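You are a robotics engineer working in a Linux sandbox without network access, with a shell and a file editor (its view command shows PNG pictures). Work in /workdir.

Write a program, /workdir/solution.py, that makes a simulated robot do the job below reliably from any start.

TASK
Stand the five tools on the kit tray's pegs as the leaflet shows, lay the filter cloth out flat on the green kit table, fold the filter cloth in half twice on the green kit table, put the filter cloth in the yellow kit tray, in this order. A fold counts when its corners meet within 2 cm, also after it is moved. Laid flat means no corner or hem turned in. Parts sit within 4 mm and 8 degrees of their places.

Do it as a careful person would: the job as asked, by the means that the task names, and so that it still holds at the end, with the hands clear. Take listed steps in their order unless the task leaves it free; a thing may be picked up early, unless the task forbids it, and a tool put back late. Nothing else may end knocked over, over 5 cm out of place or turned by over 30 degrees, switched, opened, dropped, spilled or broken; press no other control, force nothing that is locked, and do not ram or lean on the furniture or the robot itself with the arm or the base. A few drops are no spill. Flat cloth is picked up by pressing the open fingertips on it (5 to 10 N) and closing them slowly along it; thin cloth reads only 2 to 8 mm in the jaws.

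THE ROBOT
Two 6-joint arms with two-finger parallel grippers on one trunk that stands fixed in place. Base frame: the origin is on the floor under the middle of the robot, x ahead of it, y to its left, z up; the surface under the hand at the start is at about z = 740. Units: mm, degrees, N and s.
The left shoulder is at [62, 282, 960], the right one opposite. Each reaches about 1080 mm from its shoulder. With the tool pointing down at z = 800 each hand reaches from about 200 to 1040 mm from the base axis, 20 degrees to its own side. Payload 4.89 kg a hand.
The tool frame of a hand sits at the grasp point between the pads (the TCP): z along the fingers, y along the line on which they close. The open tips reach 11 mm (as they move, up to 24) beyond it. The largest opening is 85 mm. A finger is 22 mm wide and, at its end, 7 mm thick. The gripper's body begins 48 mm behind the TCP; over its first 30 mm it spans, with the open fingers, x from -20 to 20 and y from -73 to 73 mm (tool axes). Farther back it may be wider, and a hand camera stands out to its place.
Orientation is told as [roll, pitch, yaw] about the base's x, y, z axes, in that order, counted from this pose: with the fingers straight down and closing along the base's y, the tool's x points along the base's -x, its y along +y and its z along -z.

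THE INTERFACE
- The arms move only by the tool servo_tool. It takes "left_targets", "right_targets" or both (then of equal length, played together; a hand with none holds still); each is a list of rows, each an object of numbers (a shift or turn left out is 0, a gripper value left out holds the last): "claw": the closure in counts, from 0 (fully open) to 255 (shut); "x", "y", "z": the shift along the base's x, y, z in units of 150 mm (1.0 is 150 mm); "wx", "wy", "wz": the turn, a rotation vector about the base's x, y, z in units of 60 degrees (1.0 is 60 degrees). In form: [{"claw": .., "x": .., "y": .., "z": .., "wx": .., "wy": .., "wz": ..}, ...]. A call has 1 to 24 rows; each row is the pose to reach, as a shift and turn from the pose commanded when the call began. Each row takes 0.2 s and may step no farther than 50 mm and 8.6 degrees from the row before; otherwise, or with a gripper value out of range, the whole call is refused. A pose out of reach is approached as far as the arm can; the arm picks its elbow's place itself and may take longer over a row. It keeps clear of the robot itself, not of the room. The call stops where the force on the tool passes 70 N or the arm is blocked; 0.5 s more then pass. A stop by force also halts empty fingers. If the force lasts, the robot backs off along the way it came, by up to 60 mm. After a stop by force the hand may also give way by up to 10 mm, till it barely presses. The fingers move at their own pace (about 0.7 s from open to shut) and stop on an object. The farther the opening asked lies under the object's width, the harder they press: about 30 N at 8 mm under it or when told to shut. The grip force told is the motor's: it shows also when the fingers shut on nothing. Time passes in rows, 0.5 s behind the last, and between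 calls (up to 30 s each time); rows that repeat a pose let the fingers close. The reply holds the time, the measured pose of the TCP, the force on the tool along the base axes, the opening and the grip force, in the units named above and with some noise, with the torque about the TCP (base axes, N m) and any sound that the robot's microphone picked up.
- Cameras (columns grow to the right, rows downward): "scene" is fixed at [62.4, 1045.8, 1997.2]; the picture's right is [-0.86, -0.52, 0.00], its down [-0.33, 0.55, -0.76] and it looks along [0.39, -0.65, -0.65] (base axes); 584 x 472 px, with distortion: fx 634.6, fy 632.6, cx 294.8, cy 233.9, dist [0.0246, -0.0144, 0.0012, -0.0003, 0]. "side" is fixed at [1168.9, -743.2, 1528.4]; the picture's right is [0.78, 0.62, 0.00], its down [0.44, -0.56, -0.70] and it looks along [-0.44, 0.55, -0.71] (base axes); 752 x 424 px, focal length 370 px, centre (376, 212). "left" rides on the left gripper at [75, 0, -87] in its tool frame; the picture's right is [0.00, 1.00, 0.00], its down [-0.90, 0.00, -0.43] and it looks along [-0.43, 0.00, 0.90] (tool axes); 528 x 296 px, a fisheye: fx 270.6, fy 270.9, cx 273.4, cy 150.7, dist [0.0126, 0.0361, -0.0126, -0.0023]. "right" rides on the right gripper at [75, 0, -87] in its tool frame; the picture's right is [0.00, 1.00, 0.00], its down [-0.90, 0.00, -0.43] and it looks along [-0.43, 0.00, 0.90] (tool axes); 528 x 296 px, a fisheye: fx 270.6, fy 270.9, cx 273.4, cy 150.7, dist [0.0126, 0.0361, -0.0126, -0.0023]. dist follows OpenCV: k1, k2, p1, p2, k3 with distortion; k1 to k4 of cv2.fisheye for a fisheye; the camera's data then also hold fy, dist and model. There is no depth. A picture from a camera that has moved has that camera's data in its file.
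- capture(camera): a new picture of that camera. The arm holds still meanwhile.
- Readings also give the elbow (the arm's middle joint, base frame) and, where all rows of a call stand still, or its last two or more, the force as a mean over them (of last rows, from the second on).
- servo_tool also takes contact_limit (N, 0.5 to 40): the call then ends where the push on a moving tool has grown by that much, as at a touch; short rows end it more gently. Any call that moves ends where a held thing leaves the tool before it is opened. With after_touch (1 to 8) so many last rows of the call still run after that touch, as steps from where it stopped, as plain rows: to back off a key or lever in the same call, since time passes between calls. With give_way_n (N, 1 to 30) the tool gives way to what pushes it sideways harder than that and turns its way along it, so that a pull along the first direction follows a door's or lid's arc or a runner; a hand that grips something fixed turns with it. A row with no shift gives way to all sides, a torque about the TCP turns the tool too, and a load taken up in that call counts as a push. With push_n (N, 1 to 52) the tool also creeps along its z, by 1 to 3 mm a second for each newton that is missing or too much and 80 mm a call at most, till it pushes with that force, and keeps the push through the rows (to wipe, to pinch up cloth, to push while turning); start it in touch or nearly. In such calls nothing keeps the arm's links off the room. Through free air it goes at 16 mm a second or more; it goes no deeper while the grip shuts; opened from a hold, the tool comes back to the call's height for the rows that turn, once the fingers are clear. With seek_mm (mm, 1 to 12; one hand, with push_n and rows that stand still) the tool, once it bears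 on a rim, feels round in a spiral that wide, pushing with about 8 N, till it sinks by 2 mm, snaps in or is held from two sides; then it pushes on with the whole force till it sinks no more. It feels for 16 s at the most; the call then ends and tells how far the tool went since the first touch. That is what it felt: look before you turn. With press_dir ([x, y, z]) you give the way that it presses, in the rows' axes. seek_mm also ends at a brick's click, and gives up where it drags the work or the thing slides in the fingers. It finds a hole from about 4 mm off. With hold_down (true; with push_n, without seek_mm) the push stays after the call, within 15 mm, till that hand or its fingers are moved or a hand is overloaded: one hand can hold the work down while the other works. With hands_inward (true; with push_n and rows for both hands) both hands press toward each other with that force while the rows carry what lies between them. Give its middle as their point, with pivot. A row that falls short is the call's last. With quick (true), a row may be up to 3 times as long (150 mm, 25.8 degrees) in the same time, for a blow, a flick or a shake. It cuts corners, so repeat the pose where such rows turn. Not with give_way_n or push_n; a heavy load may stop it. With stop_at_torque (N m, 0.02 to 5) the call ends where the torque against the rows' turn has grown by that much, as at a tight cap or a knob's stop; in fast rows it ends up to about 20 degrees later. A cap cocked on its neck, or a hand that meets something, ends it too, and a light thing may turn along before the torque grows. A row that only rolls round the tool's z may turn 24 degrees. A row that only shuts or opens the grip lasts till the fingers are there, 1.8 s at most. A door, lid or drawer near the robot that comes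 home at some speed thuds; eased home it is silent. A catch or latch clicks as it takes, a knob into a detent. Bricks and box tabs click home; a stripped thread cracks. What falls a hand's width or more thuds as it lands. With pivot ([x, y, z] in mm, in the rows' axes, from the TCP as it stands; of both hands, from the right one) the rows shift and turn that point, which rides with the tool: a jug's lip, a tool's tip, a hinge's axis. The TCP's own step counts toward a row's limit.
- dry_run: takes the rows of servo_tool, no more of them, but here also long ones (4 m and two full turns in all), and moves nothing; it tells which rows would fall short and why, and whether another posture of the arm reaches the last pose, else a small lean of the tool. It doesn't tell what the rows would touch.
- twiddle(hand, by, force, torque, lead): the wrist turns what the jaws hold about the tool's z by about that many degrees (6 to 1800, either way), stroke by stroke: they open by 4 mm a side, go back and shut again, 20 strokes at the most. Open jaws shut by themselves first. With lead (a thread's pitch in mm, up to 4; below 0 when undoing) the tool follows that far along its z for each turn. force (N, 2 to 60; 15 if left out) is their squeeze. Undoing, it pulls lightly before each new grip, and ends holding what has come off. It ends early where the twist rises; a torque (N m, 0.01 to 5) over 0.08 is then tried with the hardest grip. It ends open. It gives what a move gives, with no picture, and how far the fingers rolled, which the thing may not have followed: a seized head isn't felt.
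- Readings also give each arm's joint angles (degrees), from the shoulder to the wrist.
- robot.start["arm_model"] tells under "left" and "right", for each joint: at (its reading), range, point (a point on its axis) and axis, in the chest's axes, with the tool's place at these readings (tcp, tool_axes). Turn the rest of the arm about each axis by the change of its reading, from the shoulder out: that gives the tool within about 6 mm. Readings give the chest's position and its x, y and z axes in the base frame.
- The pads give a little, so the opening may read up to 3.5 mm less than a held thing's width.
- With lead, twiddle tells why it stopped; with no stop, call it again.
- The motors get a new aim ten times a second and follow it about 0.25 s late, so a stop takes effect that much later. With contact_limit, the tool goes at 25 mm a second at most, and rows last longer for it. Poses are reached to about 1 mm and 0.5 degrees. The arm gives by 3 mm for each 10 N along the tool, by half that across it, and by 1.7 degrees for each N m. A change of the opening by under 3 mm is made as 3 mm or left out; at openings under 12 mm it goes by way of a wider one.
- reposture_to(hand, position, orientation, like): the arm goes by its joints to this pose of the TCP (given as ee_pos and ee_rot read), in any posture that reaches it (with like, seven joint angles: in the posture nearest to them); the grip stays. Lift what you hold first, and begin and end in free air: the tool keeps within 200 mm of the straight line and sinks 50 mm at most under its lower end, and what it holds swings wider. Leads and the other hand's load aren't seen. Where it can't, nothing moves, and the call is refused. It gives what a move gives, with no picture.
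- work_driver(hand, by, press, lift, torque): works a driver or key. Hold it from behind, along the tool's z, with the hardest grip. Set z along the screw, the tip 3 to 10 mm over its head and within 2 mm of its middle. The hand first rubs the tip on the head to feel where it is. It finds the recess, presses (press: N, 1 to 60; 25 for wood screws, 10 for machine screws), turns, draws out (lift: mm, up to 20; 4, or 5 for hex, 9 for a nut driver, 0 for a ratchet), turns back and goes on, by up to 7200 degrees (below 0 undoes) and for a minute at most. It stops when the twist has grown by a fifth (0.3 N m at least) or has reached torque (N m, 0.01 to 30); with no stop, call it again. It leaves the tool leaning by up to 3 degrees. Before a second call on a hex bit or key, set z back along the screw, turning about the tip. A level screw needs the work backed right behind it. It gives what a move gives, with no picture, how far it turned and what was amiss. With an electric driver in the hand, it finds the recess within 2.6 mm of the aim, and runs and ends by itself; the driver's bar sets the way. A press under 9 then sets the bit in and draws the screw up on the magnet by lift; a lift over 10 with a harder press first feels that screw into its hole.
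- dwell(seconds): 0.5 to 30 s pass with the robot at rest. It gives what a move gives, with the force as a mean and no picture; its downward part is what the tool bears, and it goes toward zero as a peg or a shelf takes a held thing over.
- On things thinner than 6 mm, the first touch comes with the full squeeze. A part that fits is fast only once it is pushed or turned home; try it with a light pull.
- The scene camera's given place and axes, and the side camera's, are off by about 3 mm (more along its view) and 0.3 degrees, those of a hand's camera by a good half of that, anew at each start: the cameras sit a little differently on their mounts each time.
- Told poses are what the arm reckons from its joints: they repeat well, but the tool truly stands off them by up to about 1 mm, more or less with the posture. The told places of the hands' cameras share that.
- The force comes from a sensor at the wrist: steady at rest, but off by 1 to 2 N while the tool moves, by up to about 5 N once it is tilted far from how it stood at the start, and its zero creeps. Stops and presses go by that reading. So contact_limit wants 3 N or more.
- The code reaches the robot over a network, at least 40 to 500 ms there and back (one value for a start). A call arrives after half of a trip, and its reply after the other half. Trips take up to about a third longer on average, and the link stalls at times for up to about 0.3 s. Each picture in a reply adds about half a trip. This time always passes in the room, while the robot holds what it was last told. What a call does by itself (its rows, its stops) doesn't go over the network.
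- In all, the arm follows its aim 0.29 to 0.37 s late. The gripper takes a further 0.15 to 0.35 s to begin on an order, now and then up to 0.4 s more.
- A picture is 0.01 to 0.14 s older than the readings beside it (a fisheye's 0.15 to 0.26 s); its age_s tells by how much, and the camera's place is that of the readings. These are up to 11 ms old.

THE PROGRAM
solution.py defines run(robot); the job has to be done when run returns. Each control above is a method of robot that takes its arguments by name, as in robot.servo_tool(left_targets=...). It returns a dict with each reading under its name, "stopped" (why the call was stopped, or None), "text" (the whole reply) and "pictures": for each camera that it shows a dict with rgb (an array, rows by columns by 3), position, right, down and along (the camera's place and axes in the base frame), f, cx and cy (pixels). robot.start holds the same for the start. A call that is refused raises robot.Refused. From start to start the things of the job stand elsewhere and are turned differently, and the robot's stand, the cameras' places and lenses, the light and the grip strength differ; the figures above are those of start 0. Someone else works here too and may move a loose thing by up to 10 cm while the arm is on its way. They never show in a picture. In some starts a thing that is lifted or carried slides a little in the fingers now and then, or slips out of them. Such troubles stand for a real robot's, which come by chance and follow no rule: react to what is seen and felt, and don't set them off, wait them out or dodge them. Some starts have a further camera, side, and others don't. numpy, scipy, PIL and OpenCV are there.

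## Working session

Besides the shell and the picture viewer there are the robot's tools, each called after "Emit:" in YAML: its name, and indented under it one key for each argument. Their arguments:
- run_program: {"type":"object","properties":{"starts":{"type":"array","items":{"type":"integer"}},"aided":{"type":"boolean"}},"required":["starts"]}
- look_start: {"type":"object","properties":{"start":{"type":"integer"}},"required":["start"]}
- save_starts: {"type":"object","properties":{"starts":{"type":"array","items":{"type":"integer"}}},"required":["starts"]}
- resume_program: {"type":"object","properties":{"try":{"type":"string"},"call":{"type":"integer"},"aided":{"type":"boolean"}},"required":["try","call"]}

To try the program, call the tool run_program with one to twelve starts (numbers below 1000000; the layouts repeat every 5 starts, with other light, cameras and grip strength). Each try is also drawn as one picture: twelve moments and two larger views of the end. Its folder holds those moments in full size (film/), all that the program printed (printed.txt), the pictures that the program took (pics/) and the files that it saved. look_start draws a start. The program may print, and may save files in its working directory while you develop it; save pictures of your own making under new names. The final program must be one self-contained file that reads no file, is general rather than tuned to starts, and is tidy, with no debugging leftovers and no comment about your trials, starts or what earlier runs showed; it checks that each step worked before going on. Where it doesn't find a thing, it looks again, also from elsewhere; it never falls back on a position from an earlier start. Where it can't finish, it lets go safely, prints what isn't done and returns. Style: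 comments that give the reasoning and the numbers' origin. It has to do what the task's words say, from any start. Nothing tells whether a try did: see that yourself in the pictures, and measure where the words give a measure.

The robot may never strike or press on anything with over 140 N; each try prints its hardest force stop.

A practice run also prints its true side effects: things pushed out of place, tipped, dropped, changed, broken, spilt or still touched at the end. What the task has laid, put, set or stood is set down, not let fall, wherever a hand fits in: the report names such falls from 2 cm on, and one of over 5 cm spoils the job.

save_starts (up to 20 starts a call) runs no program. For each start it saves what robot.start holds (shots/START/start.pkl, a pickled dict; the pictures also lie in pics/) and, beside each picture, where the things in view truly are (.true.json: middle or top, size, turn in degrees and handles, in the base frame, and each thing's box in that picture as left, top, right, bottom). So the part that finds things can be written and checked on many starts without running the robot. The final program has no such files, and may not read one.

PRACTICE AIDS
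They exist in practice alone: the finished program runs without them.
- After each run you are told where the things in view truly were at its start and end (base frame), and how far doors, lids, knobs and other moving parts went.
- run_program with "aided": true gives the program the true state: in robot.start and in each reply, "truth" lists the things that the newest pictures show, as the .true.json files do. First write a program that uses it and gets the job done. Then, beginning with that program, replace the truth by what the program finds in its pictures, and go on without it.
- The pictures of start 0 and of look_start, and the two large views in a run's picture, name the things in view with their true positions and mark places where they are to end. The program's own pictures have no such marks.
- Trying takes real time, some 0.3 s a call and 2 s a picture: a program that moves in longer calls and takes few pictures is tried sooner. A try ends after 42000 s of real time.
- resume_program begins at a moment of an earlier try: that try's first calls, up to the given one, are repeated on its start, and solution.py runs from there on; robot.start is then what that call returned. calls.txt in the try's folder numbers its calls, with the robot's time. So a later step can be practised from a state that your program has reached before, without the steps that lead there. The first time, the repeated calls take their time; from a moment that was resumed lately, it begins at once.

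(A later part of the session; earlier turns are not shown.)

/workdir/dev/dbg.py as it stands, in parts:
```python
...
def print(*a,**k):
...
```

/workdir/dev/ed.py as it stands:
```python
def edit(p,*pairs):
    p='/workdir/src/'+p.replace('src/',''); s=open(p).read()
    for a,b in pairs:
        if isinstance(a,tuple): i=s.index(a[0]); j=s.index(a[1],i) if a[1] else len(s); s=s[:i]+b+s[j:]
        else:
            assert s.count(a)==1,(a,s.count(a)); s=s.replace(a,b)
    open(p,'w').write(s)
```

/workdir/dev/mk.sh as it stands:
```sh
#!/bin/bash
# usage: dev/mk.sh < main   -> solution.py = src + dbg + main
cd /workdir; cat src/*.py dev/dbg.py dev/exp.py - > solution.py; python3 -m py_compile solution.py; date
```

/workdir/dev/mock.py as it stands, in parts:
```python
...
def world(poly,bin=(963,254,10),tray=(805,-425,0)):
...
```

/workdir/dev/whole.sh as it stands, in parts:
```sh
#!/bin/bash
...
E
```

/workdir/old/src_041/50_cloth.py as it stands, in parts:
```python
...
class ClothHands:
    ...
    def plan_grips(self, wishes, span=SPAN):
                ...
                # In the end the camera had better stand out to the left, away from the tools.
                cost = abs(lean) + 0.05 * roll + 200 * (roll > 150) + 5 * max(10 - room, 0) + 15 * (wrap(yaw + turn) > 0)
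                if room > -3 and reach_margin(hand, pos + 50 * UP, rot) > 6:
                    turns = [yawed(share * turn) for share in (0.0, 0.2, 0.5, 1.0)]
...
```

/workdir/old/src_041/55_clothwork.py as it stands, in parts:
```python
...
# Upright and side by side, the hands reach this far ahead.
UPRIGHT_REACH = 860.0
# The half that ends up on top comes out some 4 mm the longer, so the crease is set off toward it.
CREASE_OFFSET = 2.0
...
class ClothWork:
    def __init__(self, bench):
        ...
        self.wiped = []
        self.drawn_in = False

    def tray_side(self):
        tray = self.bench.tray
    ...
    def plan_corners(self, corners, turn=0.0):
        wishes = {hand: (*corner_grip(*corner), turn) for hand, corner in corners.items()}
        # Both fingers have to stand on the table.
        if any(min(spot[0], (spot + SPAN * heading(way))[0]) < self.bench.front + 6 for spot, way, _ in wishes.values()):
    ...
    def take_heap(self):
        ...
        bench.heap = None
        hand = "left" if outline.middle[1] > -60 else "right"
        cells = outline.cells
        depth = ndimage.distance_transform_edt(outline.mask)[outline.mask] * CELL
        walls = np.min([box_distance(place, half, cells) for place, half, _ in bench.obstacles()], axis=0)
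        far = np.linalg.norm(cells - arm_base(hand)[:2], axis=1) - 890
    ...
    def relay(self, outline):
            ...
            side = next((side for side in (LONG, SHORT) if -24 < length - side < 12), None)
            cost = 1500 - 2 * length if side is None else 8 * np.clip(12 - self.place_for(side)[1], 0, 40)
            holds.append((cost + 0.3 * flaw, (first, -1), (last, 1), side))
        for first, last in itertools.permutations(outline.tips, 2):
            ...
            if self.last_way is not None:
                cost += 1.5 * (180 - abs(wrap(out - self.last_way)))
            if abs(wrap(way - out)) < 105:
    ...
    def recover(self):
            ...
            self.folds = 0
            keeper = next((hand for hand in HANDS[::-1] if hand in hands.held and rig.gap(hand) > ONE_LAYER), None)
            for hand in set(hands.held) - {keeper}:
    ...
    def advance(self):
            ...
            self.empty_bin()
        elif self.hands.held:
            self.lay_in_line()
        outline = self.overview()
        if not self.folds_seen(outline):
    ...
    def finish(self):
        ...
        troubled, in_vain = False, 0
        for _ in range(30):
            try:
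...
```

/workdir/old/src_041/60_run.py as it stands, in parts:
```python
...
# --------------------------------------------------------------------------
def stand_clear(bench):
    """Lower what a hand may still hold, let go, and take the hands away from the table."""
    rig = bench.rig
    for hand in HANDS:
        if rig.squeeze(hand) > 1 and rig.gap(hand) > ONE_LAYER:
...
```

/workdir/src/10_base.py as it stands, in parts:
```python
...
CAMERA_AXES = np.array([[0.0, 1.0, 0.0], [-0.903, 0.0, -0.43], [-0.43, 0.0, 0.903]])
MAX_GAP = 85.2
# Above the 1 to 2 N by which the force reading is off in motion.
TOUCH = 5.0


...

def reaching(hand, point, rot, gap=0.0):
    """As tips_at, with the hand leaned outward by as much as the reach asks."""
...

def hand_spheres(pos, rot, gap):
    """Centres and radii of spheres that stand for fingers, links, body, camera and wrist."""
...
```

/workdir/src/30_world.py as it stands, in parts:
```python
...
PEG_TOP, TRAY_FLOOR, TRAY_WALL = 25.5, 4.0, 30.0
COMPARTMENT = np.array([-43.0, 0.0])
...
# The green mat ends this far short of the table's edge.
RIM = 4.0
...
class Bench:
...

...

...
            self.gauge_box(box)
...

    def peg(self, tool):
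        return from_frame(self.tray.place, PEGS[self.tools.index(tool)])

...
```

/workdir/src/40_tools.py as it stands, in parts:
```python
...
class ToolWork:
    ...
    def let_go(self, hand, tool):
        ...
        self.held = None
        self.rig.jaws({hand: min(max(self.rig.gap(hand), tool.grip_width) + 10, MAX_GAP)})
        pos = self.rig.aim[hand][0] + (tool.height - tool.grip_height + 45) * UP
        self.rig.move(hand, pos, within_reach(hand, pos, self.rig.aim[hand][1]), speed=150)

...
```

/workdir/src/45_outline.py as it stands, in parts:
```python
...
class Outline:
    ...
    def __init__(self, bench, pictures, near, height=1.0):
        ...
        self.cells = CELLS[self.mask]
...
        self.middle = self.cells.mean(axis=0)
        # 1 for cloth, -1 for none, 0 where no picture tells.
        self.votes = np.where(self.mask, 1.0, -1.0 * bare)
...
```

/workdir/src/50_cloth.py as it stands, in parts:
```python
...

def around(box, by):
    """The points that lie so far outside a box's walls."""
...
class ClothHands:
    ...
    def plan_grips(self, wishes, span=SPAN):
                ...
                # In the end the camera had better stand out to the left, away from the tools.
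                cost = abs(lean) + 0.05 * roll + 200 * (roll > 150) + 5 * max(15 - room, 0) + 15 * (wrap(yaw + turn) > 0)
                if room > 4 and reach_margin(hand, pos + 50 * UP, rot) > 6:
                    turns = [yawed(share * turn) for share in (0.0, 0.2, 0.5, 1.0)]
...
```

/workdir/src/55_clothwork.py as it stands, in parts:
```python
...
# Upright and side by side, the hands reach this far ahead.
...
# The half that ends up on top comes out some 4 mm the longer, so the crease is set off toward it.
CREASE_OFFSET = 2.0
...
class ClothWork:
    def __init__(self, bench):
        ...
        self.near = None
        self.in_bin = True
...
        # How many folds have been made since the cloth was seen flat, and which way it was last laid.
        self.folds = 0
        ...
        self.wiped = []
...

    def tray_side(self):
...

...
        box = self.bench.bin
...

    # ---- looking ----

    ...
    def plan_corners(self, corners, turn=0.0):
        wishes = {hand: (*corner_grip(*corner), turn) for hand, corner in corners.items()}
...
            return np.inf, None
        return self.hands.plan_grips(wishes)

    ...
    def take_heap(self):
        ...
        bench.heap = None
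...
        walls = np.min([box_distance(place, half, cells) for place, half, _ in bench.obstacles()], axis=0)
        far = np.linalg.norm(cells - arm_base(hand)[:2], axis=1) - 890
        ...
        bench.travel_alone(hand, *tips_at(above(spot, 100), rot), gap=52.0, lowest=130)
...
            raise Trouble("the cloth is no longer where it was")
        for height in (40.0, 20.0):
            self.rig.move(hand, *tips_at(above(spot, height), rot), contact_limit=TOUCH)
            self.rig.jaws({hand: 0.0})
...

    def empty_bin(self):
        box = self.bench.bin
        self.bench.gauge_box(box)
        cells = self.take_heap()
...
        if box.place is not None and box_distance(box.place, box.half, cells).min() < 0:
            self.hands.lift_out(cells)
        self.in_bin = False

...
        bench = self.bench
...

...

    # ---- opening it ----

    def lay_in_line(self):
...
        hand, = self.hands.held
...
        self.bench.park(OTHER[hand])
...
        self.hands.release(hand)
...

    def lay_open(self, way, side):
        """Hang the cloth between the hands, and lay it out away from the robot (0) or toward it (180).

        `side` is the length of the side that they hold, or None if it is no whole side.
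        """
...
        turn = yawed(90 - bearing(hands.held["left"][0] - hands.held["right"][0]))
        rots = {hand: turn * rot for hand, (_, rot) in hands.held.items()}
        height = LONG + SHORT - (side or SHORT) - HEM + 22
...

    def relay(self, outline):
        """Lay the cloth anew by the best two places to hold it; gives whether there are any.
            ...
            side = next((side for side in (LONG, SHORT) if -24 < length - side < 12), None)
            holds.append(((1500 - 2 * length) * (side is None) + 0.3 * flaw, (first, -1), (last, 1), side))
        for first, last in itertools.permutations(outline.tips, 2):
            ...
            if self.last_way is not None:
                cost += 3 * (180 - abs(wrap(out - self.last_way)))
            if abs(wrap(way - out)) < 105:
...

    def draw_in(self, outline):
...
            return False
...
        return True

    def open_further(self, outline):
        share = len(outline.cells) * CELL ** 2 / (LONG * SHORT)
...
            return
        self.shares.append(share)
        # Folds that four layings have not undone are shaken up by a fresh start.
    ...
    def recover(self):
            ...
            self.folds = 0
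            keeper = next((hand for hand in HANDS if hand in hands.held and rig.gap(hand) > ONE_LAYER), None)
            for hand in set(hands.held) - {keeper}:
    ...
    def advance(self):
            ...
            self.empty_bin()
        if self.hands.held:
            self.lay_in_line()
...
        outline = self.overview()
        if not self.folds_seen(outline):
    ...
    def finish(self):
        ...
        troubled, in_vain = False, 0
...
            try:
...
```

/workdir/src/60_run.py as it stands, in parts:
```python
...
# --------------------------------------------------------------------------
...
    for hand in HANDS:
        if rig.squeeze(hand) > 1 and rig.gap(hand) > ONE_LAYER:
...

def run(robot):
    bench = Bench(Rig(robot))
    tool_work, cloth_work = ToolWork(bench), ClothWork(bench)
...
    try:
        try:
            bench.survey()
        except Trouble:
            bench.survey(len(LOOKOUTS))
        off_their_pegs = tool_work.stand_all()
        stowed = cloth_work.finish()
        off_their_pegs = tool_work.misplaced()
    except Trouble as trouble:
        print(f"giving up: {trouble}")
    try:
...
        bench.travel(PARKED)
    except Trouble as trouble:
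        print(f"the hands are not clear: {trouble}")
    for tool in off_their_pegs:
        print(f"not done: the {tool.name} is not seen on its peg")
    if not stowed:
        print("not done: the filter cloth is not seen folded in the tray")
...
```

```bash
cd /workdir && diff -rq src old/src_041; cd dev && python3 - <<'E'
from ed import edit
edit('30_world.py',
('''    def peg(self, tool):
''','''    def slide_bin(self, goal):
        """Slide the empty bin to a place, by the rim that faces the robot; gives whether it is seen there."""
        rig, box = self.rig, self.bin

        def pose(place, height):
            depth, yaw = box.half[int(abs(wrap(box.place[2], 180)) > 45)], wrap(box.place[2], 90) + place[2] - box.place[2]
            return reaching("left", above(place[:2] - (depth - BIN_RIM / 2) * heading(yaw), box.height + height), facing(yaw - 90))
        for tries_left in (2, 1, 0):
            self.gauge_box(box)
            off = np.r_[goal[:2] - box.place[:2], wrap(goal[2] - box.place[2], 180)]
            print("bin", box.place, off)  # DBG
            there = np.hypot(*off[:2]) < 20 and abs(off[2]) < 10
            if there or not tries_left:
                return there
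            self.travel_alone("left", *pose(box.place, 12), gap=BIN_RIM + 40)
            if not rig.move("left", *pose(box.place, -18), contact_limit=TOUCH):
                rig.jaws({"left": BIN_RIM - 8})
                rig.follow({"left": [pose(box.place + share * off, -18) for share in np.linspace(0.2, 1, 5)]}, speed=120)
                rig.jaws({"left": BIN_RIM + 30})
                box.place = box.place + off
            rig.shift("left", 40 * UP)

    def peg(self, tool):
'''),
('''COMPARTMENT = np.array([-43.0, 0.0])
''','''COMPARTMENT = np.array([-43.0, 0.0])
BIN_RIM = 16.0
'''))
edit('40_tools.py',('''# Above the 1 to 2 N by which the force reading is off in motion.
TOUCH = 5.0
''',''))
s=open('/workdir/src/50_cloth.py').read()
i=s.index('def reaching('); j=s.index('def around(')
fn=s[i:j]
edit('50_cloth.py',(fn,''),('if room > -3 and reach_margin','if room > 4 and reach_margin'),
 ('5 * max(10 - room, 0)','5 * max(15 - room, 0)'))
edit('10_base.py',('def hand_spheres(',fn+'def hand_spheres('),
('MAX_GAP = 85.2\n','''MAX_GAP = 85.2
# Above the 1 to 2 N by which the force reading is off in motion.
TOUCH = 5.0
'''))
edit('55_clothwork.py',
('UPRIGHT_REACH = 860.0\n','''UPRIGHT_REACH = 885.0
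# The open cloth keeps this far from the table's edge, so that its near corners show and can be pinched.
MARGIN = 20.0
'''),
('''        self.in_bin = True
''','''        self.in_bin = True
        # Where the bin stood, and whether it still has to make room.
        self.bin_home = None
        self.cramped = True
'''),
(('        self.drawn_in = False\n\n    def tray_side','    # ---- looking'),'''        self.drawn_in = 0

    def tray_side(self):
        return self.bench.tray.solid(self.bench.tray.place)[..., 1].max()

    def lane(self):
        """Where along the table's edge the cloth is opened: midway between tray and bin, and not left of the robot."""
        box = self.bench.bin
        return 0.0 if box.place is None else min((self.tray_side() + box.solid(box.place)[..., 1].min()) / 2, 0.0)

'''),
(('        # Both fingers have to stand on the table.','        return self.hands.plan_grips(wishes)'),
'''        # Both fingers have to stand on the bare table, and a tip at its edge is only where the cloth hangs over.
        points = np.array([spot + out * heading(way) for spot, way, _ in wishes.values() for out in (0, SPAN)])
        nearest = min(*points[:, 0], *(tip.point[0] for tip, _ in corners.values()))
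        if nearest < self.bench.front + 6 or self.bench.room(points).min() < 20:
            return np.inf, None
'''),
('hand = "left" if outline.middle[1] > -60 else "right"','hand = "left" if outline.middle[1] > -120 else "right"'),
('''        for height in (40.0, 20.0):
''','''        picture = self.rig.picture(hand)
        seen = picture.sample(picture.classes, level(cells[depth > depth.max() / 2][None], 25))
        print("heap bare", np.isin(seen, [GREEN, BLUE]).sum() / max((seen != HIDDEN).sum(), 1))  # DBG
        if np.isin(seen, [GREEN, BLUE]).sum() > 0.2 * (seen != HIDDEN).sum():
            raise Trouble("the cloth is no longer where it was")
        for height in (40.0, 20.0):
'''),
(('    def empty_bin(self):','    def relay(self'),'''    def empty_bin(self):
        box = self.bench.bin
        self.bench.gauge_box(box)
        cells = self.take_heap()
        if self.bin_home is None:
            self.bin_home = box.place
        if box.place is not None and box_distance(box.place, box.half, cells).min() < 0:
            self.hands.lift_out(cells)
        self.in_bin = False

    def make_room(self):
        """The open cloth barely fits between tray and bin, so the bin waits at the table's left end meanwhile."""
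        bench = self.bench
        if bench.bin.place is not None:
            aside = min(GRID[bench.top][:, 1].max() - 30 - bench.bin.half[1], 400.0)
            bench.slide_bin(np.array([bench.front + 360, aside, 0.0]))
        self.cramped = False

    def put_bin_back(self):
        return self.bin_home is None or self.bench.slide_bin(self.bin_home)

    # ---- opening it ----

    def lay_in_line(self):
        """The one holding hand lays the cloth out along the table's front, toward the tray."""
        hand, = self.hands.held
        end = np.array([self.bench.front + 130, self.tray_side() + 110])
        self.bench.park(OTHER[hand])
        self.hands.touch_down(-90, end, 400.0, rots={hand: facing(0)}, low=14.0, flatter=1.2)
        self.hands.release(hand)
        self.near, self.last_way, self.drawn_in = end + (0, 140), None, 0

    def lay_open(self, way, side):
        """Hang the cloth between the hands, and lay it out away from the robot (0) or toward it (180).

        `side` is the length of the side that they hold, or None if it is no whole side.
        """
        hands, front, y = self.hands, self.bench.front, self.lane()
        turn = yawed(90 - bearing(hands.held["left"][0] - hands.held["right"][0]))
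        rots = {hand: turn * rot for hand, (_, rot) in hands.held.items()}
        height = LONG + SHORT - (side or SHORT) - HEM + 22
        hands.lead(hands.station(hands.middle(), 0.7 * height), hands.station(np.array([front + 100, y]), height, 90, rots))
        if side is None or hands.width() < side - 2 * INSET - 7:
            hands.stretch(max(LONG, hands.width() + 10))
        depth = LONG + SHORT - (side or (LONG if hands.width() > SHORT else SHORT))
        self.near, self.last_way, self.wiped, self.drawn_in = np.array([front + MARGIN + depth / 2, y]), way, [], 0
        if way:
            hands.touch_down(way, np.array([front + MARGIN + HEM - 4, y]), depth - HEM, low=5.0)
        else:
            steps = ((front - 35, depth - HEM), (front - 40, 80), (UPRIGHT_REACH - 60, 45), (UPRIGHT_REACH, 5))
            hands.lead(*(hands.station(np.array([x, y]), height) for x, height in steps))
        hands.unpinch()

'''),
('''            cost = 1500 - 2 * length if side is None else 8 * np.clip(12 - self.place_for(side)[1], 0, 40)
            holds.append((cost + 0.3 * flaw,''','''            holds.append(((1500 - 2 * length) * (side is None) + 0.3 * flaw,'''),
('cost += 1.5 * (180','cost += 3 * (180'),
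(('    def draw_in(self','        self.shares.append(share)'),'''    def draw_in(self, outline):
        """Slide cloth that hangs over the table's edge onto the table, by its far corners; gives whether it did."""
        front, cells = self.bench.front, outline.cells
        cut, inner = cells[cells[:, 0] < front + 10, 1], cells[outline.depths > min(35, 0.8 * outline.depths.max())]
        if len(cut) < 8 or self.drawn_in == 2:
            return False
        # How far it hangs over follows from its far side and its full depth; a tip does so by half its width at most.
        depth = LONG if self.drawn_in or np.ptp(cells[:, 1]) < (LONG + SHORT) / 2 else SHORT
        by = np.array([MARGIN + np.clip(front + depth - cells[:, 0].max(), 0, np.ptp(cut) / 2), 0.0])
        spots = {hand: inner[np.argmax(inner @ (1, SIDE[hand]))] for hand in HANDS}
        if spots["left"][1] - spots["right"][1] < NARROWEST - 20:
            spots = {"right": inner[np.argmax(inner[:, 0] - np.abs(inner[:, 1] - cut.mean()))]}
        print("draw in", by, spots)  # DBG
        self.hands.slide(spots, by, {hand: facing(-90) for hand in spots})
        self.near, self.drawn_in = self.near + by, self.drawn_in + 1
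        return True

    def open_further(self, outline):
        share = len(outline.cells) * CELL ** 2 / (LONG * SHORT)
        if self.draw_in(outline) or share > 0.87 and self.smooth(outline):
            return
'''),
('''        cells = outline.cells
        depth = ndimage.distance_transform_edt(outline.mask)[outline.mask] * CELL
''','''        cells, depth = outline.cells, outline.depths
'''),
('''        elif self.hands.held:
            self.lay_in_line()
''','''        if self.hands.held:
            self.lay_in_line()
        if self.cramped:
            self.make_room()
'''),
('for hand in HANDS[::-1] if hand in hands.held','for hand in HANDS if hand in hands.held'),
('for _ in range(30):','for _ in range(45):'))
edit('45_outline.py',('''        self.middle = self.cells.mean(axis=0)
''','''        self.depths = ndimage.distance_transform_edt(self.mask)[self.mask] * CELL
        self.middle = self.cells.mean(axis=0)
'''))
edit('60_run.py',(('def run(robot):',None),'''def run(robot):
    bench = Bench(Rig(robot))
    tool_work, cloth_work = ToolWork(bench), ClothWork(bench)
    off_their_pegs, stowed, tidy = bench.tools, False, False
    try:
        try:
            bench.survey()
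        except Trouble:
            bench.survey(len(LOOKOUTS))
        off_their_pegs = tool_work.stand_all()
        stowed = cloth_work.finish()
        off_their_pegs = tool_work.misplaced()
    except Trouble as trouble:
        print(f"giving up: {trouble}")
    try:
        free_hands(bench.rig)
        tidy = cloth_work.put_bin_back()
        bench.travel(PARKED)
    except Trouble as trouble:
        print(f"the hands are not clear: {trouble}")
    for tool in off_their_pegs:
        print(f"not done: the {tool.name} is not seen on its peg")
    if not stowed:
        print("not done: the filter cloth is not seen folded in the tray")
    if not tidy:
        print("not done: the cloth bin is not seen back in its place")
'''),
('''def stand_clear(bench):
    """Lower what a hand may still hold, let go, and take the hands away from the table."""
    rig = bench.rig
''','''def free_hands(rig):
    """Lower what a hand may still hold, and let go."""
'''),
('''MAX_GAP)})
    bench.travel(PARKED)
''','''MAX_GAP)})
'''))
E
cat mock.py
```

```text
# kinematic mock: cloth is a flat polygon drawn on a green table; catches typos and reach problems
from util import *
import util
from ik import ik,q0,slack,links
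G=Rig.__init__.__globals__
class Mock:
    class Refused(Exception): pass
    def __init__(s,poly):
        s.poly=np.array(poly,float); s.p={h:(PARKED[h][0].copy(),facing(0)) for h in HANDS}; s.g={h:85. for h in HANDS}; s.start=s.state(); s.t=0; s.bench=None; s.v=False; s.q={h:ik(h,*s.p[h],q0(h)) for h in HANDS}
    def state(s):
        d={'stopped':None}
        for h in HANDS: d.update({h+'_ee_pos':s.p[h][0],h+'_ee_rot':s.p[h][1].as_euler('xyz',degrees=True),h+'_finger_gap':max(s.g[h],3.5),h+'_contact_force':[0,0,0],h+'_grasp_force':0})
        return d
    def servo_tool(s,**k):
        import sys
        f=sys._getframe(1); n=[]
        while f:
            if f.f_code.co_name not in('play','follow','move','shift'): n.append(f.f_code.co_name)
            f=f.f_back
        P={}
        for h in HANDS:
            o,r=s.p[h]; P[h]=[]
            for row in k.get(h+'_targets',[]):
                q=(o+150*np.array([row[a] for a in 'xyz']),Rotation.from_rotvec([60*row['w'+a] for a in 'xyz'],degrees=True)*r)
                assert dist(q[0],s.p[h][0])<50.01 and np.degrees((q[1]*s.p[h][1].inv()).magnitude())<8.61,n
                s.p[h]=q; s.g[h]=85.2*(1-row['claw']/255) if 'claw' in row else s.g[h]; P[h].append((*q,s.g[h]))
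            if P[h]:
                m=min(reach_margin(h,*q[:2]) for q in P[h]); c=min(clearance(s.bench.obstacles(),*hand_spheres(*q)) for q in P[h])
                if m<0 or c<3 or s.v: print('  ',n[:2],h,'margin %.0f clear %.0f'%(m,c),s.p[h][0]-[0,0,740],s.p[h][1].as_euler('xyz',degrees=True))
        N=max(map(len,P.values())); s.t+=0.2*N+1
        dm=999; sl={h:np.full(6,999.) for h in HANDS}; low=999
        for i in range(N):
            B=[]
            for h in HANDS:
                pose=P[h][i] if P[h] else (*s.p[h],s.g[h]); s.q[h]=ik(h,*pose[:2],s.q[h]); sl[h]=np.minimum(sl[h],slack(h,s.q[h]))
                (a,ra),(b,rb)=hand_spheres(*pose),links(h,s.q[h]); k=ra<44; B.append((np.vstack([a[k],b]),np.r_[ra[k],rb])); low=min(low,clearance(s.bench.obstacles()+[((999,0,0),np.array([400.,1000]),0)],b,rb))
            (a,ra),(b,rb)=B; dm=min(dm,(np.linalg.norm(a[:,None]-b,axis=-1)-ra[:,None]-rb).min())
        if s.v or dm<25 or low<20 or min(map(min,sl.values()))<4: print('       arms apart %d links clear %d'%(dm,low),*['%s j%d %d'%(h,sl[h].argmin()+1,sl[h].min()) for h in HANDS],n[:2],*[s.q[h].astype(int) for h in HANDS])
        return s.state()
    def capture(s,camera):
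        pos,rot=s.p[camera]; A=tool_axes(rot); ax=CAMERA_AXES@A.T
        d=dict(rgb=np.zeros((296,528,3),np.uint8),position=pos+A@CAMERA_IN_TOOL,right=ax[0],down=ax[1],along=ax[2],f=270.,cx=273,cy=150,dist=[0,0,0,0],model='fisheye')
        p=Picture(d,0); xy=p.on_level(np.stack(np.meshgrid(np.arange(528),np.arange(296)),-1),0); im=d['rgb']; im[:]=(130,120,110); im[xy[...,0]>603]=TABLE_RGB
        m=cv2.fillPoly(np.zeros((2000,2000),np.uint8),[np.round(s.poly+[0,1000]).astype(np.int32)],1); ij=np.clip(np.round(xy+[0,1000]),0,1999).astype(int)
        for b,c in((s.bench.tray,(240,200,40)),(s.bench.bin,(20,90,200))): im[box_distance(b.place,b.half,xy)<0]=c
        im[m[ij[...,1],ij[...,0]]>0]=(210,195,170)
        return {'pictures':{camera:d}}
def world(poly,bin=(963,254,10),tray=(805,-425,0)):
    r=Mock(poly); b=r.bench=Bench(Rig(r)); b.tray.place=np.array(tray,float); b.bin.place=np.array(bin,float); b.front=599.
    b.top=(GRID[...,0]>603)&(GRID[...,1]>-736)&(GRID[...,1]<536)
    for t in b.tools: t.place=np.r_[b.peg(t),ToolWork(b).wanted_yaw(t)]
    c=ClothWork(b); c.near=np.mean(poly,axis=0); c.in_bin=False; return r,c
def rect(x,y,a,b,yaw=0): return from_frame((x,y,yaw),np.array([(1,1),(-1,1),(-1,-1),(1,-1)])*[a/2,b/2])
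if __name__=='__main__':
  for bin in ((963,254,10),(932,172,1)):
    for name,poly,folds in (('dogear',[(788+175,-150+146-30),(788+175-30,-150+146),*rect(788,-150,349,291)[1:]],0),('over',rect(750,-130,349,291,8),0),('half',rect(740,100,160,340,10),0),('tri',[(620,0),(640,380),(800,150)],0),
        ('flat',rect(788,-150,349,291),0),('flat2',rect(759,-105,291,349),0),('once',rect(764,-150,172,292),1),('once2',rect(760,-110,292,172),1),('twice',rect(692,-120,143,172),2)):
        r,c=world(poly,bin); c.folds=folds; print('==',name)
        if folds==1:
            def f(*a,rise=c.hands.rise): r.poly=rect(719,-108,292,172); rise(*a)
            c.hands.rise=f
        for i in range(1+(name=='dogear')): c.advance()
        print('t',int(r.t))
    r,c=world(rect(930,250,120,200),bin); c.in_bin=True; print('== heap'); c.take_heap(); c.lay_in_line(); c.bench.gauge_box(c.bench.bin); print(c.bench.bin.place)
```

```bash
cd /workdir && python3 - <<'E'
import json,glob
for s in range(5):
    seen={}
    for f in glob.glob(f'shots/{s}/pics/*.true.json'):
        d=json.load(open(f)); d=d['things'] if isinstance(d,dict) else d
        for t in d: seen[t['name']]=t
    print(s)
    for n,t in seen.items():
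        if any(k in n for k in('leaf','bin','table')): print('  ',n,{k:v for k,v in t.items() if k not in('name','box','handles')})
    print('  ',list(seen))
E
cd dev && cat > m4.py <<'E'
from mock import *
bin=(960,375,0)
for name,poly,folds in (('dogearfar',[(797+176,-27+146-30),(797+176-30,-27+146),*rect(797,-27,352,293)[1:]],0),('over',rect(740,-27,352,293,5),0),('overL',rect(730,-27,293,352,-5),0),('half',rect(740,-60,160,300,10),0),('tri',[(620,-200),(640,130),(800,-50)],0),('triover',[(540,0),(880,130),(880,-170)],0),
    ('flat',rect(797,-27,352,293),0),('flat2',rect(768,-27,293,352),0),('once',rect(764,-27,172,292),1),('once2',rect(760,-27,292,172),1)):
    r,c=world(poly,bin); c.folds=folds; c.cramped=False; print('==',name)
    if folds==1:
        def f(*a,rise=c.hands.rise): r.poly=rect(719,-108,292,172); rise(*a)
        c.hands.rise=f
    for i in range(1+(name=='dogearfar')): c.advance()
    print('t',int(r.t))
# which sides of an open cloth can be held
for poly in (rect(797,-27,352,293),rect(768,-27,293,352),rect(810,-27,352,293,6)):
    r,c=world(poly,bin); o=c.overview()
    for first,last,fl in o.sides():
        out=bearing(last.point-first.point)-90
        for way in (0,180):
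            if abs(wrap(way-out))<105:
                corners=dict(zip(HANDS if way else HANDS[::-1],((first,-1),(last,1))))
                print(int(wrap(out)),way,int(dist(first.point,last.point)),'%.0f'%c.plan_corners(corners,wrap(way-out))[0])
for bin in ((963,254,10),(991,160,26),(932,172,1),(1000,150,-15)):
    r,c=world(rect(*from_frame(bin,(-5,40)),160,190,bin[2]),bin); c.in_bin=True; print('== heap',bin)
    c.empty_bin(); c.lay_in_line(); r.poly=rect(730,-60,150,250); c.make_room(); print(c.lane()); print(c.put_bin_back())
E
python3 m4.py 2>&1 | cut -c1-200
```

```text
0
   green kit table {'top': [965.0, -100.0, 740.0], 'size': [1280.0, 710.0], 'yaw': -90.0}
   ['crevice tool', 'blower cone', 'dusting brush', 'stepped adaptor', 'upholstery tool', 'filter cloth', 'green kit table', 'yellow kit tray', 'kit tray']
1
   green kit table {'top': [965.0, -100.0, 740.0], 'size': [1280.0, 710.0], 'yaw': -90.0}
   ['crevice tool', 'blower cone', 'dusting brush', 'stepped adaptor', 'upholstery tool', 'filter cloth', 'green kit table', 'yellow kit tray', 'kit tray']
2
   green kit table {'top': [965.0, -100.0, 740.0], 'size': [1280.0, 710.0], 'yaw': -90.0}
   ['crevice tool', 'blower cone', 'dusting brush', 'stepped adaptor', 'upholstery tool', 'filter cloth', 'green kit table', 'yellow kit tray', 'kit tray']
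3
   green kit table {'top': [965.0, -100.0, 740.0], 'size': [1280.0, 710.0], 'yaw': -90.0}
   cloth bin {'centre': [932.0, 172.0, 762.0], 'size': [270.0, 220.0, 45.0], 'yaw': -89.0, 'tilt': 0, 'foot_top_z': [740.0, 785.0]}
   ['crevice tool', 'blower cone', 'dusting brush', 'stepped adaptor', 'upholstery tool', 'filter cloth', 'green kit table', 'yellow kit tray', 'cloth bin']
4
   green kit table {'top': [965.0, -100.0, 740.0], 'size': [1280.0, 710.0], 'yaw': -90.0}
   ['crevice tool', 'blower cone', 'dusting brush', 'stepped adaptor', 'upholstery tool', 'filter cloth', 'green kit table', 'yellow kit tray']
== dogearfar
folds 0 excess [-0.  1.] fill 0.993 flaws [1001, 54, 46, 46] [797. -28.   0.]
wipe [973. 119.] 45 22 9.597905561197184
folds 0 excess [-2.  1.] fill 0.999 flaws [22, 50, 829, 54] [796. -28. 180.]
plans (183, [973, -174], [621, -174], 1, 0, 352.0) (216, [620, 119], [621, -175], -1, 180, 293.0) (273, [621, -174], [973, -174], -1, 180, 352.0) (837, [972, 109], [973, -174], 1, 0, 293.0)
left corner [620.9 119.2] -225 57 -> [620.9 120.9] -225 9
right corner [ 621.1 -175.1] -135 29 -> [ 621.1 -173.1] -135 16
t 43
== over
folds 0 excess [-27.9  -0. ] fill 0.961 flaws [59, 688, 40, 72] [753.9 -25.8   4.8]
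draw in [43.  0.] {'left': array([870.,  94.]), 'right': array([ 888., -126.])}
t 14
== overL
folds 0 excess [ 0.3 -6.2] fill 0.948 flaws [37, 966, 60, 62] [733.1 -27.4  85.1]
draw in [22.  0.] {'left': array([852., 104.]), 'right': array([ 830., -174.])}
t 13
== half
folds 0 excess [ -51.5 -132.4] fill 1.000 flaws [62, 62, 67, 59] [739.8 -60.1 100. ]
plans (201, [793, 101], [845, -194], 1, 0, 293.0) (287, [634, 73], [686, -221], -1, 180, 293.0) (1553, [634, 73], [845, -193], 0, 0, None) (1580, [792, 102], [845, -193], 0, 0, None)
right corner [ 845.1 -194.2] -35 67 -> [ 845.6 -194.5] -35 49
left corner [793.2 101.7] 54 59 -> [793.2 102.7] 54 55
   ['lead', 'lay_open'] right margin 97 clear -1 [ 885.  -177.8   30.6] [  0.   36.  -90.1]
       arms apart 208 links clear 1 left j3 35 right j3 42 ['lead', 'lay_open'] [ 12  68  37 105  89 -77] [ -2  62  56 117  54  87]
   ['unpinch', 'lay_open'] right margin 75 clear -4 [ 907.  -177.9   30.6] [  0.   36.  -90.1]
       arms apart 208 links clear -1 left j3 24 right j2 46 ['unpinch', 'lay_open'] [ 11  73  26 100  89 -78] [ -2  65  49 113  54  87]
       arms apart 208 links clear 14 left j3 21 right j3 46 ['rise', 'unpinch'] [ 11  71  23  94  89 -78] [ -2  61  48 108  54  87]
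t 25
== tri
folds 0 excess [-138.7  -75.2] fill 0.609 flaws [18689, 577, 60, 629] [645.4 -40.3 130.8]
plans (1664, [638, 104], [621, -175], -1, 180, 293.0) (1945, [799, -50], [639, -184], 1, 0, None) (1999, [658, 109], [799, -49], 1, 0, None) (2379, [644, 112], [627, -184], 0, 180, None)
left corner [638.4 104.1] -228 597 -> [639.4 108.6] -231 563
right corner [ 621.1 -175.3] -138 548 -> [ 621.1 -178.1] -137 519
t 32
== triover
folds 0 excess [-116.  -77.] fill 0.963 flaws [4408, 6290, 1045, 900] [771.6 -16.6  90.6]
draw in [48.  0.] {'left': array([844.,  78.]), 'right': array([ 844., -112.])}
t 14
== flat
folds 0 excess [-2.  1.] fill 1.005 flaws [58, 58, 34, 46] [796. -28.   0.]
t 22
== flat2
folds 0 excess [-2. -1.] fill 1.006 flaws [26, 38, 50, 62] [767. -28.  90.]
       arms apart 23 links clear 131 left j3 45 right j3 15 ['lead', 'touch_down'] [36 49 47 97 89 36] [ 8 55 37 97 90  8]
t 21
== once
folds 1 excess [-7. -6.] fill 1.012 flaws [54, 42, 14, 14] [764. -28.  90.]
slid [  3.5   0.  180. ]
t 47
== once2
folds 1 excess [-3. -6.] fill 0.995 flaws [22, 86, 78, 42] [760. -28. 180.]
slid [ -0.5   0.  180. ]
t 44
-89 0 352 inf
-89 180 352 16
0 0 294 49
90 0 352 inf
90 180 352 50
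-179 180 296 9
-90 0 292 inf
-90 180 292 8
0 0 352 33
90 0 292 inf
90 180 292 38
-179 180 352 9
-83 0 352 inf
-83 180 352 20
5 0 292 inf
96 0 351 inf
96 180 351 50
-174 180 293 9
== heap (963, 254, 10)
heap bare 0.0
bin [986.8 261.9 -80.2] [-27.8 105.1  80.2]
   ['jaws', 'slide_bin'] left margin 103 clear -5 [861.7 240.4  50.7] [  0.    0.  -80.2]
   ['slide_bin', 'make_room'] left margin 16 clear -8 [958.2 240.2  51.1] [-0.4 -2.   0. ]
bin [984. 367. -90.] [-25.   0. -90.]
   ['jaws', 'slide_bin'] left margin 126 clear -6 [857.  367.   50.7] [  0.   0. -90.]
Traceback (most recent call last):
  File "/workdir/dev/m4.py", line 22, in <module>
    c.empty_bin(); c.lay_in_line(); r.poly=rect(730,-60,150,250); c.make_room(); print(c.lane()); print(c.put_bin_back())
                                                                  ~~~~~~~~~~~^^
  File "lib", line 1809, in make_room
  File "lib", line 904, in slide_bin
  File "lib", line 893, in pose
  File "lib", line 158, in reaching
Beyond: the left hand does not reach that far
```

```bash
cd /workdir/dev && python3 - <<'E'
from ed import edit
edit('55_clothwork.py',
('''            steps = ((front - 35, depth - HEM), (front - 40, 80), (UPRIGHT_REACH - 60, 45), (UPRIGHT_REACH, 5))
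''','''            far = max(itertools.takewhile(free, np.linspace(front + 100, UPRIGHT_REACH, 15)), default=front + 100)
            steps = ((front - 35, depth - HEM), (front - 40, 80), (far - 60, 45), (far, 5))
'''),
('''way, [], 0
        if way:
''','''way, [], 0

        def free(x):
            """Whether the hands, which may lean, can open there."""
            return all(clearance(self.bench.obstacles(), *hand_spheres(*tips_at(point, rot, SPAN), SPAN)) > 12
                       for point, rot in hands.station(np.array([x + SPAN / 2, y]), 0).values())
        if way:
'''))
edit('30_world.py',('wrap(goal[2] - box.place[2], 180)]','wrap(goal[2] - box.place[2], 90)]'))
s=open('mock.py').read()
s=s.replace("""        for b,c in((s.bench.tray,(240,200,40)),(s.bench.bin,(20,90,200))): im[box_distance(b.place,b.half,xy)<0]=c
""","""        for b,c in((s.bench.tray,(240,200,40)),(s.bench.bin,(20,90,200))):
            for h in (0,b.height/2,b.height): im[box_distance(b.place,b.half,p.on_level(np.stack(np.meshgrid(np.arange(528),np.arange(296)),-1),h))<0]=c
""")
open('mock.py','w').write(s)
E
python3 m4.py 2>&1 | cut -c1-200 | grep -v "^folds\|corner\|plans"; python3 - <<'E'
from util import *
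cv2.imwrite('/workdir/tmp/a.png',mont([cv2.resize(cv2.imread(glob.glob(f'/workdir/shots/{s}/pics/*left.png')[0]),(520,292)) for s in range(5)],3))
E
```

```text
== dogearfar
wipe [973. 119.] 45 22 9.597905561197184
t 43
== over
draw in [43.  0.] {'left': array([870.,  94.]), 'right': array([ 888., -126.])}
t 14
== overL
draw in [22.  0.] {'left': array([852., 104.]), 'right': array([ 830., -174.])}
t 13
== half
       arms apart 208 links clear 19 left j3 46 right j2 53 ['unpinch', 'lay_open'] [ 12  62  48 111  89 -77] [ -2  58  65 121  54  87]
t 25
== tri
t 32
== triover
draw in [48.  0.] {'left': array([844.,  78.]), 'right': array([ 844., -112.])}
t 14
== flat
t 22
== flat2
       arms apart 23 links clear 131 left j3 45 right j3 15 ['lead', 'touch_down'] [36 49 47 97 89 36] [ 8 55 37 97 90  8]
t 21
== once
slid [  3.5   0.  180. ]
t 47
== once2
slid [ -0.5   0.  180. ]
t 44
-89 0 352 inf
-89 180 352 16
0 0 294 49
90 0 352 inf
90 180 352 50
-179 180 296 9
-90 0 292 inf
-90 180 292 8
0 0 352 33
90 0 292 inf
90 180 292 38
-179 180 352 9
-83 0 352 inf
-83 180 352 20
5 0 292 inf
96 0 351 inf
96 180 351 50
-174 180 293 9
== heap (963, 254, 10)
heap bare 0.0
bin [963. 254.  10.] [ -4. 113. -10.]
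   ['jaws', 'slide_bin'] left margin 101 clear -6 [862.5 236.3  50.7] [  0.   0. -80.]
   ['slide_bin', 'make_room'] left margin 104 clear -8 [857.  367.   50.7] [  0.   0. -90.]
   ['jaws', 'slide_bin'] left margin 126 clear -7 [857.  367.   50.7] [  0.   0. -90.]
bin [959. 367.   0.] [0. 0. 0.]
-32.99999998476916
bin [959. 367.   0.] [   4. -113.   10.]
   ['jaws', 'slide_bin'] left margin 126 clear -6 [857.  367.   50.7] [  0.   0. -90.]
   ['slide_bin', 'put_bin_back'] left margin 101 clear -8 [862.5 236.3  50.7] [  0.   0. -80.]
   ['jaws', 'slide_bin'] left margin 101 clear -8 [862.5 236.3  50.7] [  0.   0. -80.]
bin [963. 254.  10.] [0. 0. 0.]
True
== heap (991, 160, 26)
heap bare 0.0
bin [991. 160.  26.] [-32. 207. -26.]
   ['jaws', 'slide_bin'] left margin 31 clear -5 [899.3 115.3  50.7] [  0.   0. -64.]
   ['slide_bin', 'make_room'] left margin 40 clear -6 [857.  367.   50.7] [  0.   0. -90.]
bin [959. 367.   0.] [0. 0. 0.]
-32.99999998476916
bin [959. 367.   0.] [  32. -207.   26.]
   ['jaws', 'slide_bin'] left margin 126 clear -6 [857.  367.   50.7] [  0.   0. -90.]
   ['slide_bin', 'put_bin_back'] left margin 31 clear -8 [899.3 115.3  50.7] [  0.   0. -64.]
bin [991. 160.  26.] [0. 0. 0.]
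True
== heap (932, 172, 1)
heap bare 0.0
bin [932. 172.   1.] [ 27. 195.  -1.]
   ['jaws', 'slide_bin'] left margin 115 clear -5 [830.  170.2  50.7] [  0.   0. -89.]
   ['slide_bin', 'make_room'] left margin 118 clear -7 [857.  367.   50.7] [  0.   0. -90.]
bin [959. 367.   0.] [0. 0. 0.]
-32.99999998476916
bin [959. 367.   0.] [ -27. -195.    1.]
   ['jaws', 'slide_bin'] left margin 126 clear -6 [857.  367.   50.7] [  0.   0. -90.]
   ['slide_bin', 'put_bin_back'] left margin 115 clear -7 [830.  170.2  50.7] [  0.   0. -89.]
bin [932. 172.   1.] [0. 0. 0.]
True
== heap (1000, 150, -15)
heap bare 0.0
bin [1000.  150.  -15.] [-41. 217.  15.]
   ['jaws', 'slide_bin'] left margin 48 clear -6 [901.5 176.4  50.7] [   0.    0. -105.]
   ['slide_bin', 'make_room'] left margin 58 clear -5 [857.  367.   50.7] [  0.   0. -90.]
bin [959. 367.   0.] [0. 0. 0.]
-32.99999998476916
bin [959. 367.   0.] [  41. -217.  -15.]
   ['jaws', 'slide_bin'] left margin 126 clear -6 [857.  367.   50.7] [  0.   0. -90.]
   ['slide_bin', 'put_bin_back'] left margin 48 clear -6 [901.5 176.4  50.7] [   0.    0. -105.]
bin [1000.  150.  -15.] [0. 0. 0.]
True
```

View /workdir/tmp/a.png

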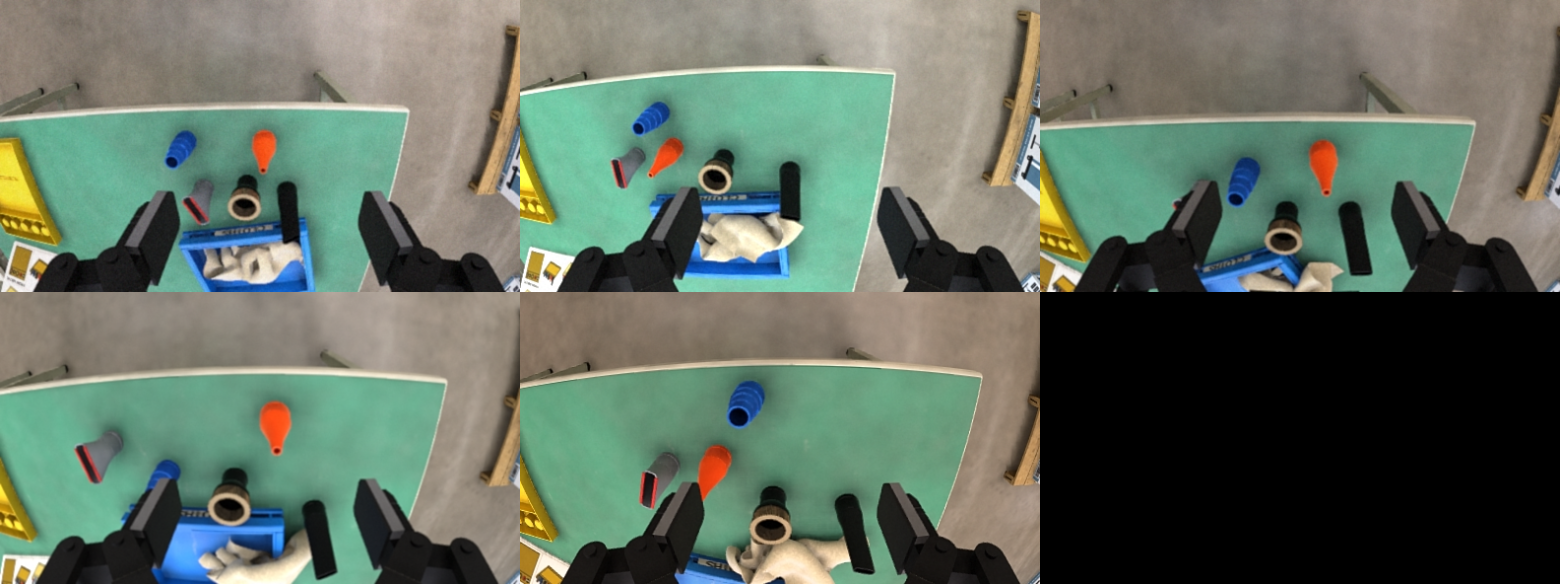

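```bash
cd /workdir && dev/whole.sh 4500 4
```

```text
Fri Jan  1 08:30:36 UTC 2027
```

Emit:
run_program:
  starts: [9]
  aided: true

```text
start 9: the program crashed; ended at 552 s after 277 calls; force stops 0; side effects: wk bin was pushed out of place; wk cloth is still touched; picture: runs/042_start9/film.png
truly, at the start (base frame, mm): crevice tool middle [817.0, 353.0, 807.0], turned -112.0 degrees; blower cone middle [734.0, 161.0, 792.0], turned -83.0 degrees; dusting brush middle [802.0, 238.0, 778.0], turned -73.0 degrees; stepped adaptor middle [644.0, 212.0, 781.0], turned -99.0 degrees; upholstery tool middle [746.0, 78.0, 777.0], turned -112.0 degrees; filter cloth middle [935.0, 259.0, 762.0], its own corners [[880.0, 209.0, 741.0], [946.0, 144.0, 741.0], [991.0, 259.0, 791.0], [870.0, 377.0, 748.0]], 20% lying open; green kit table top [965.0, -100.0, 740.0], turned -90.0 degrees; yellow kit tray top [762.0, -425.0, 744.0], turned -90.0 degrees; kit tray middle [805.0, -425.0, 755.0], turned -90.0 degrees
truly, at the end (base frame, mm): crevice tool middle [919.0, -325.0, 811.0], turned -90.0 degrees; blower cone middle [918.0, -368.0, 796.0], turned -48.0 degrees; dusting brush middle [919.0, -422.0, 782.0], turned -40.0 degrees; stepped adaptor middle [918.0, -477.0, 785.0], turned 28.0 degrees; upholstery tool middle [918.0, -522.0, 781.0], turned -89.0 degrees; filter cloth middle [837.0, -52.0, 744.0], its own corners [[935.0, 106.0, 741.0], [707.0, 100.0, 750.0], [697.0, -142.0, 748.0], [973.0, -156.0, 753.0]], 70% lying open; green kit table top [965.0, -100.0, 740.0], turned -90.0 degrees; yellow kit tray top [763.0, -424.0, 744.0], turned -90.0 degrees; kit tray middle [806.0, -424.0, 755.0], turned -90.0 degrees; tool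 kit leaflet middle [1173.0, -359.0, 873.0], turned -108.0 degrees
Traceback (most recent call last):
  File "solution.py", line 2054, in finish
    if self.advance():
       ~~~~~~~~~~~~^^
  File "solution.py", line 2039, in advance
    self.open_further(outline)
    ~~~~~~~~~~~~~~~~~^^^^^^^^^
  File "solution.py", line 1925, in open_further
    if stuck or not self.relay(outline):
                    ~~~~~~~~~~^^^^^^^^^
  File "solution.py", line 1881, in relay
    self.lay_open(way, side)
    ~~~~~~~~~~~~~^^^^^^^^^^^
  File "solution.py", line 1835, in lay_open
    hands.lead(hands.station(hands.middle(), 0.7 * height), hands.station(np.array([front + 100, y]), height, 90, rots))
    ~~~~~~~~~~^^^^^^^^^^^^^^^^^^^^^^^^^^^^^^^^^^^^^^^^^^^^^^^^^^^^^^^^^^^^^^^^^^^^^^^^^^^^^^^^^^^^^^^^^^^^^^^^^^^^^^^^^^
  File "solution.py", line 1563, in lead
    stopped = self.rig.follow(paths, speed=245, gap=0.0)
  File "solution.py", line 264, in follow
    raise Trouble("the arms would touch each other")
<run_path>.Trouble: the arms would touch each other

During handling of the above exception, another exception occurred:

Traceback (most recent call last):
  File "solution.py", line 2177, in run
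    _run(spy(robot))
    ~~~~^^^^^^^^^^^^
  File "solution.py", line 2085, in run
    stowed = cloth_work.finish()
  File "solution.py", line 2057, in finish
    print(f"filter cloth: {trouble}")
    ~~~~~^^^^^^^^^^^^^^^^^^^^^^^^^^^^
  File "solution.py", line 2139, in print
    if SEEN[a[0]]>=REPEAT: raise SystemError('repeated '+a[0])
                           ^^^^^^^^^^^^^^^^^^^^^^^^^^^^^^^^^^^
SystemError: repeated filter cloth: the arms would touch each other
```

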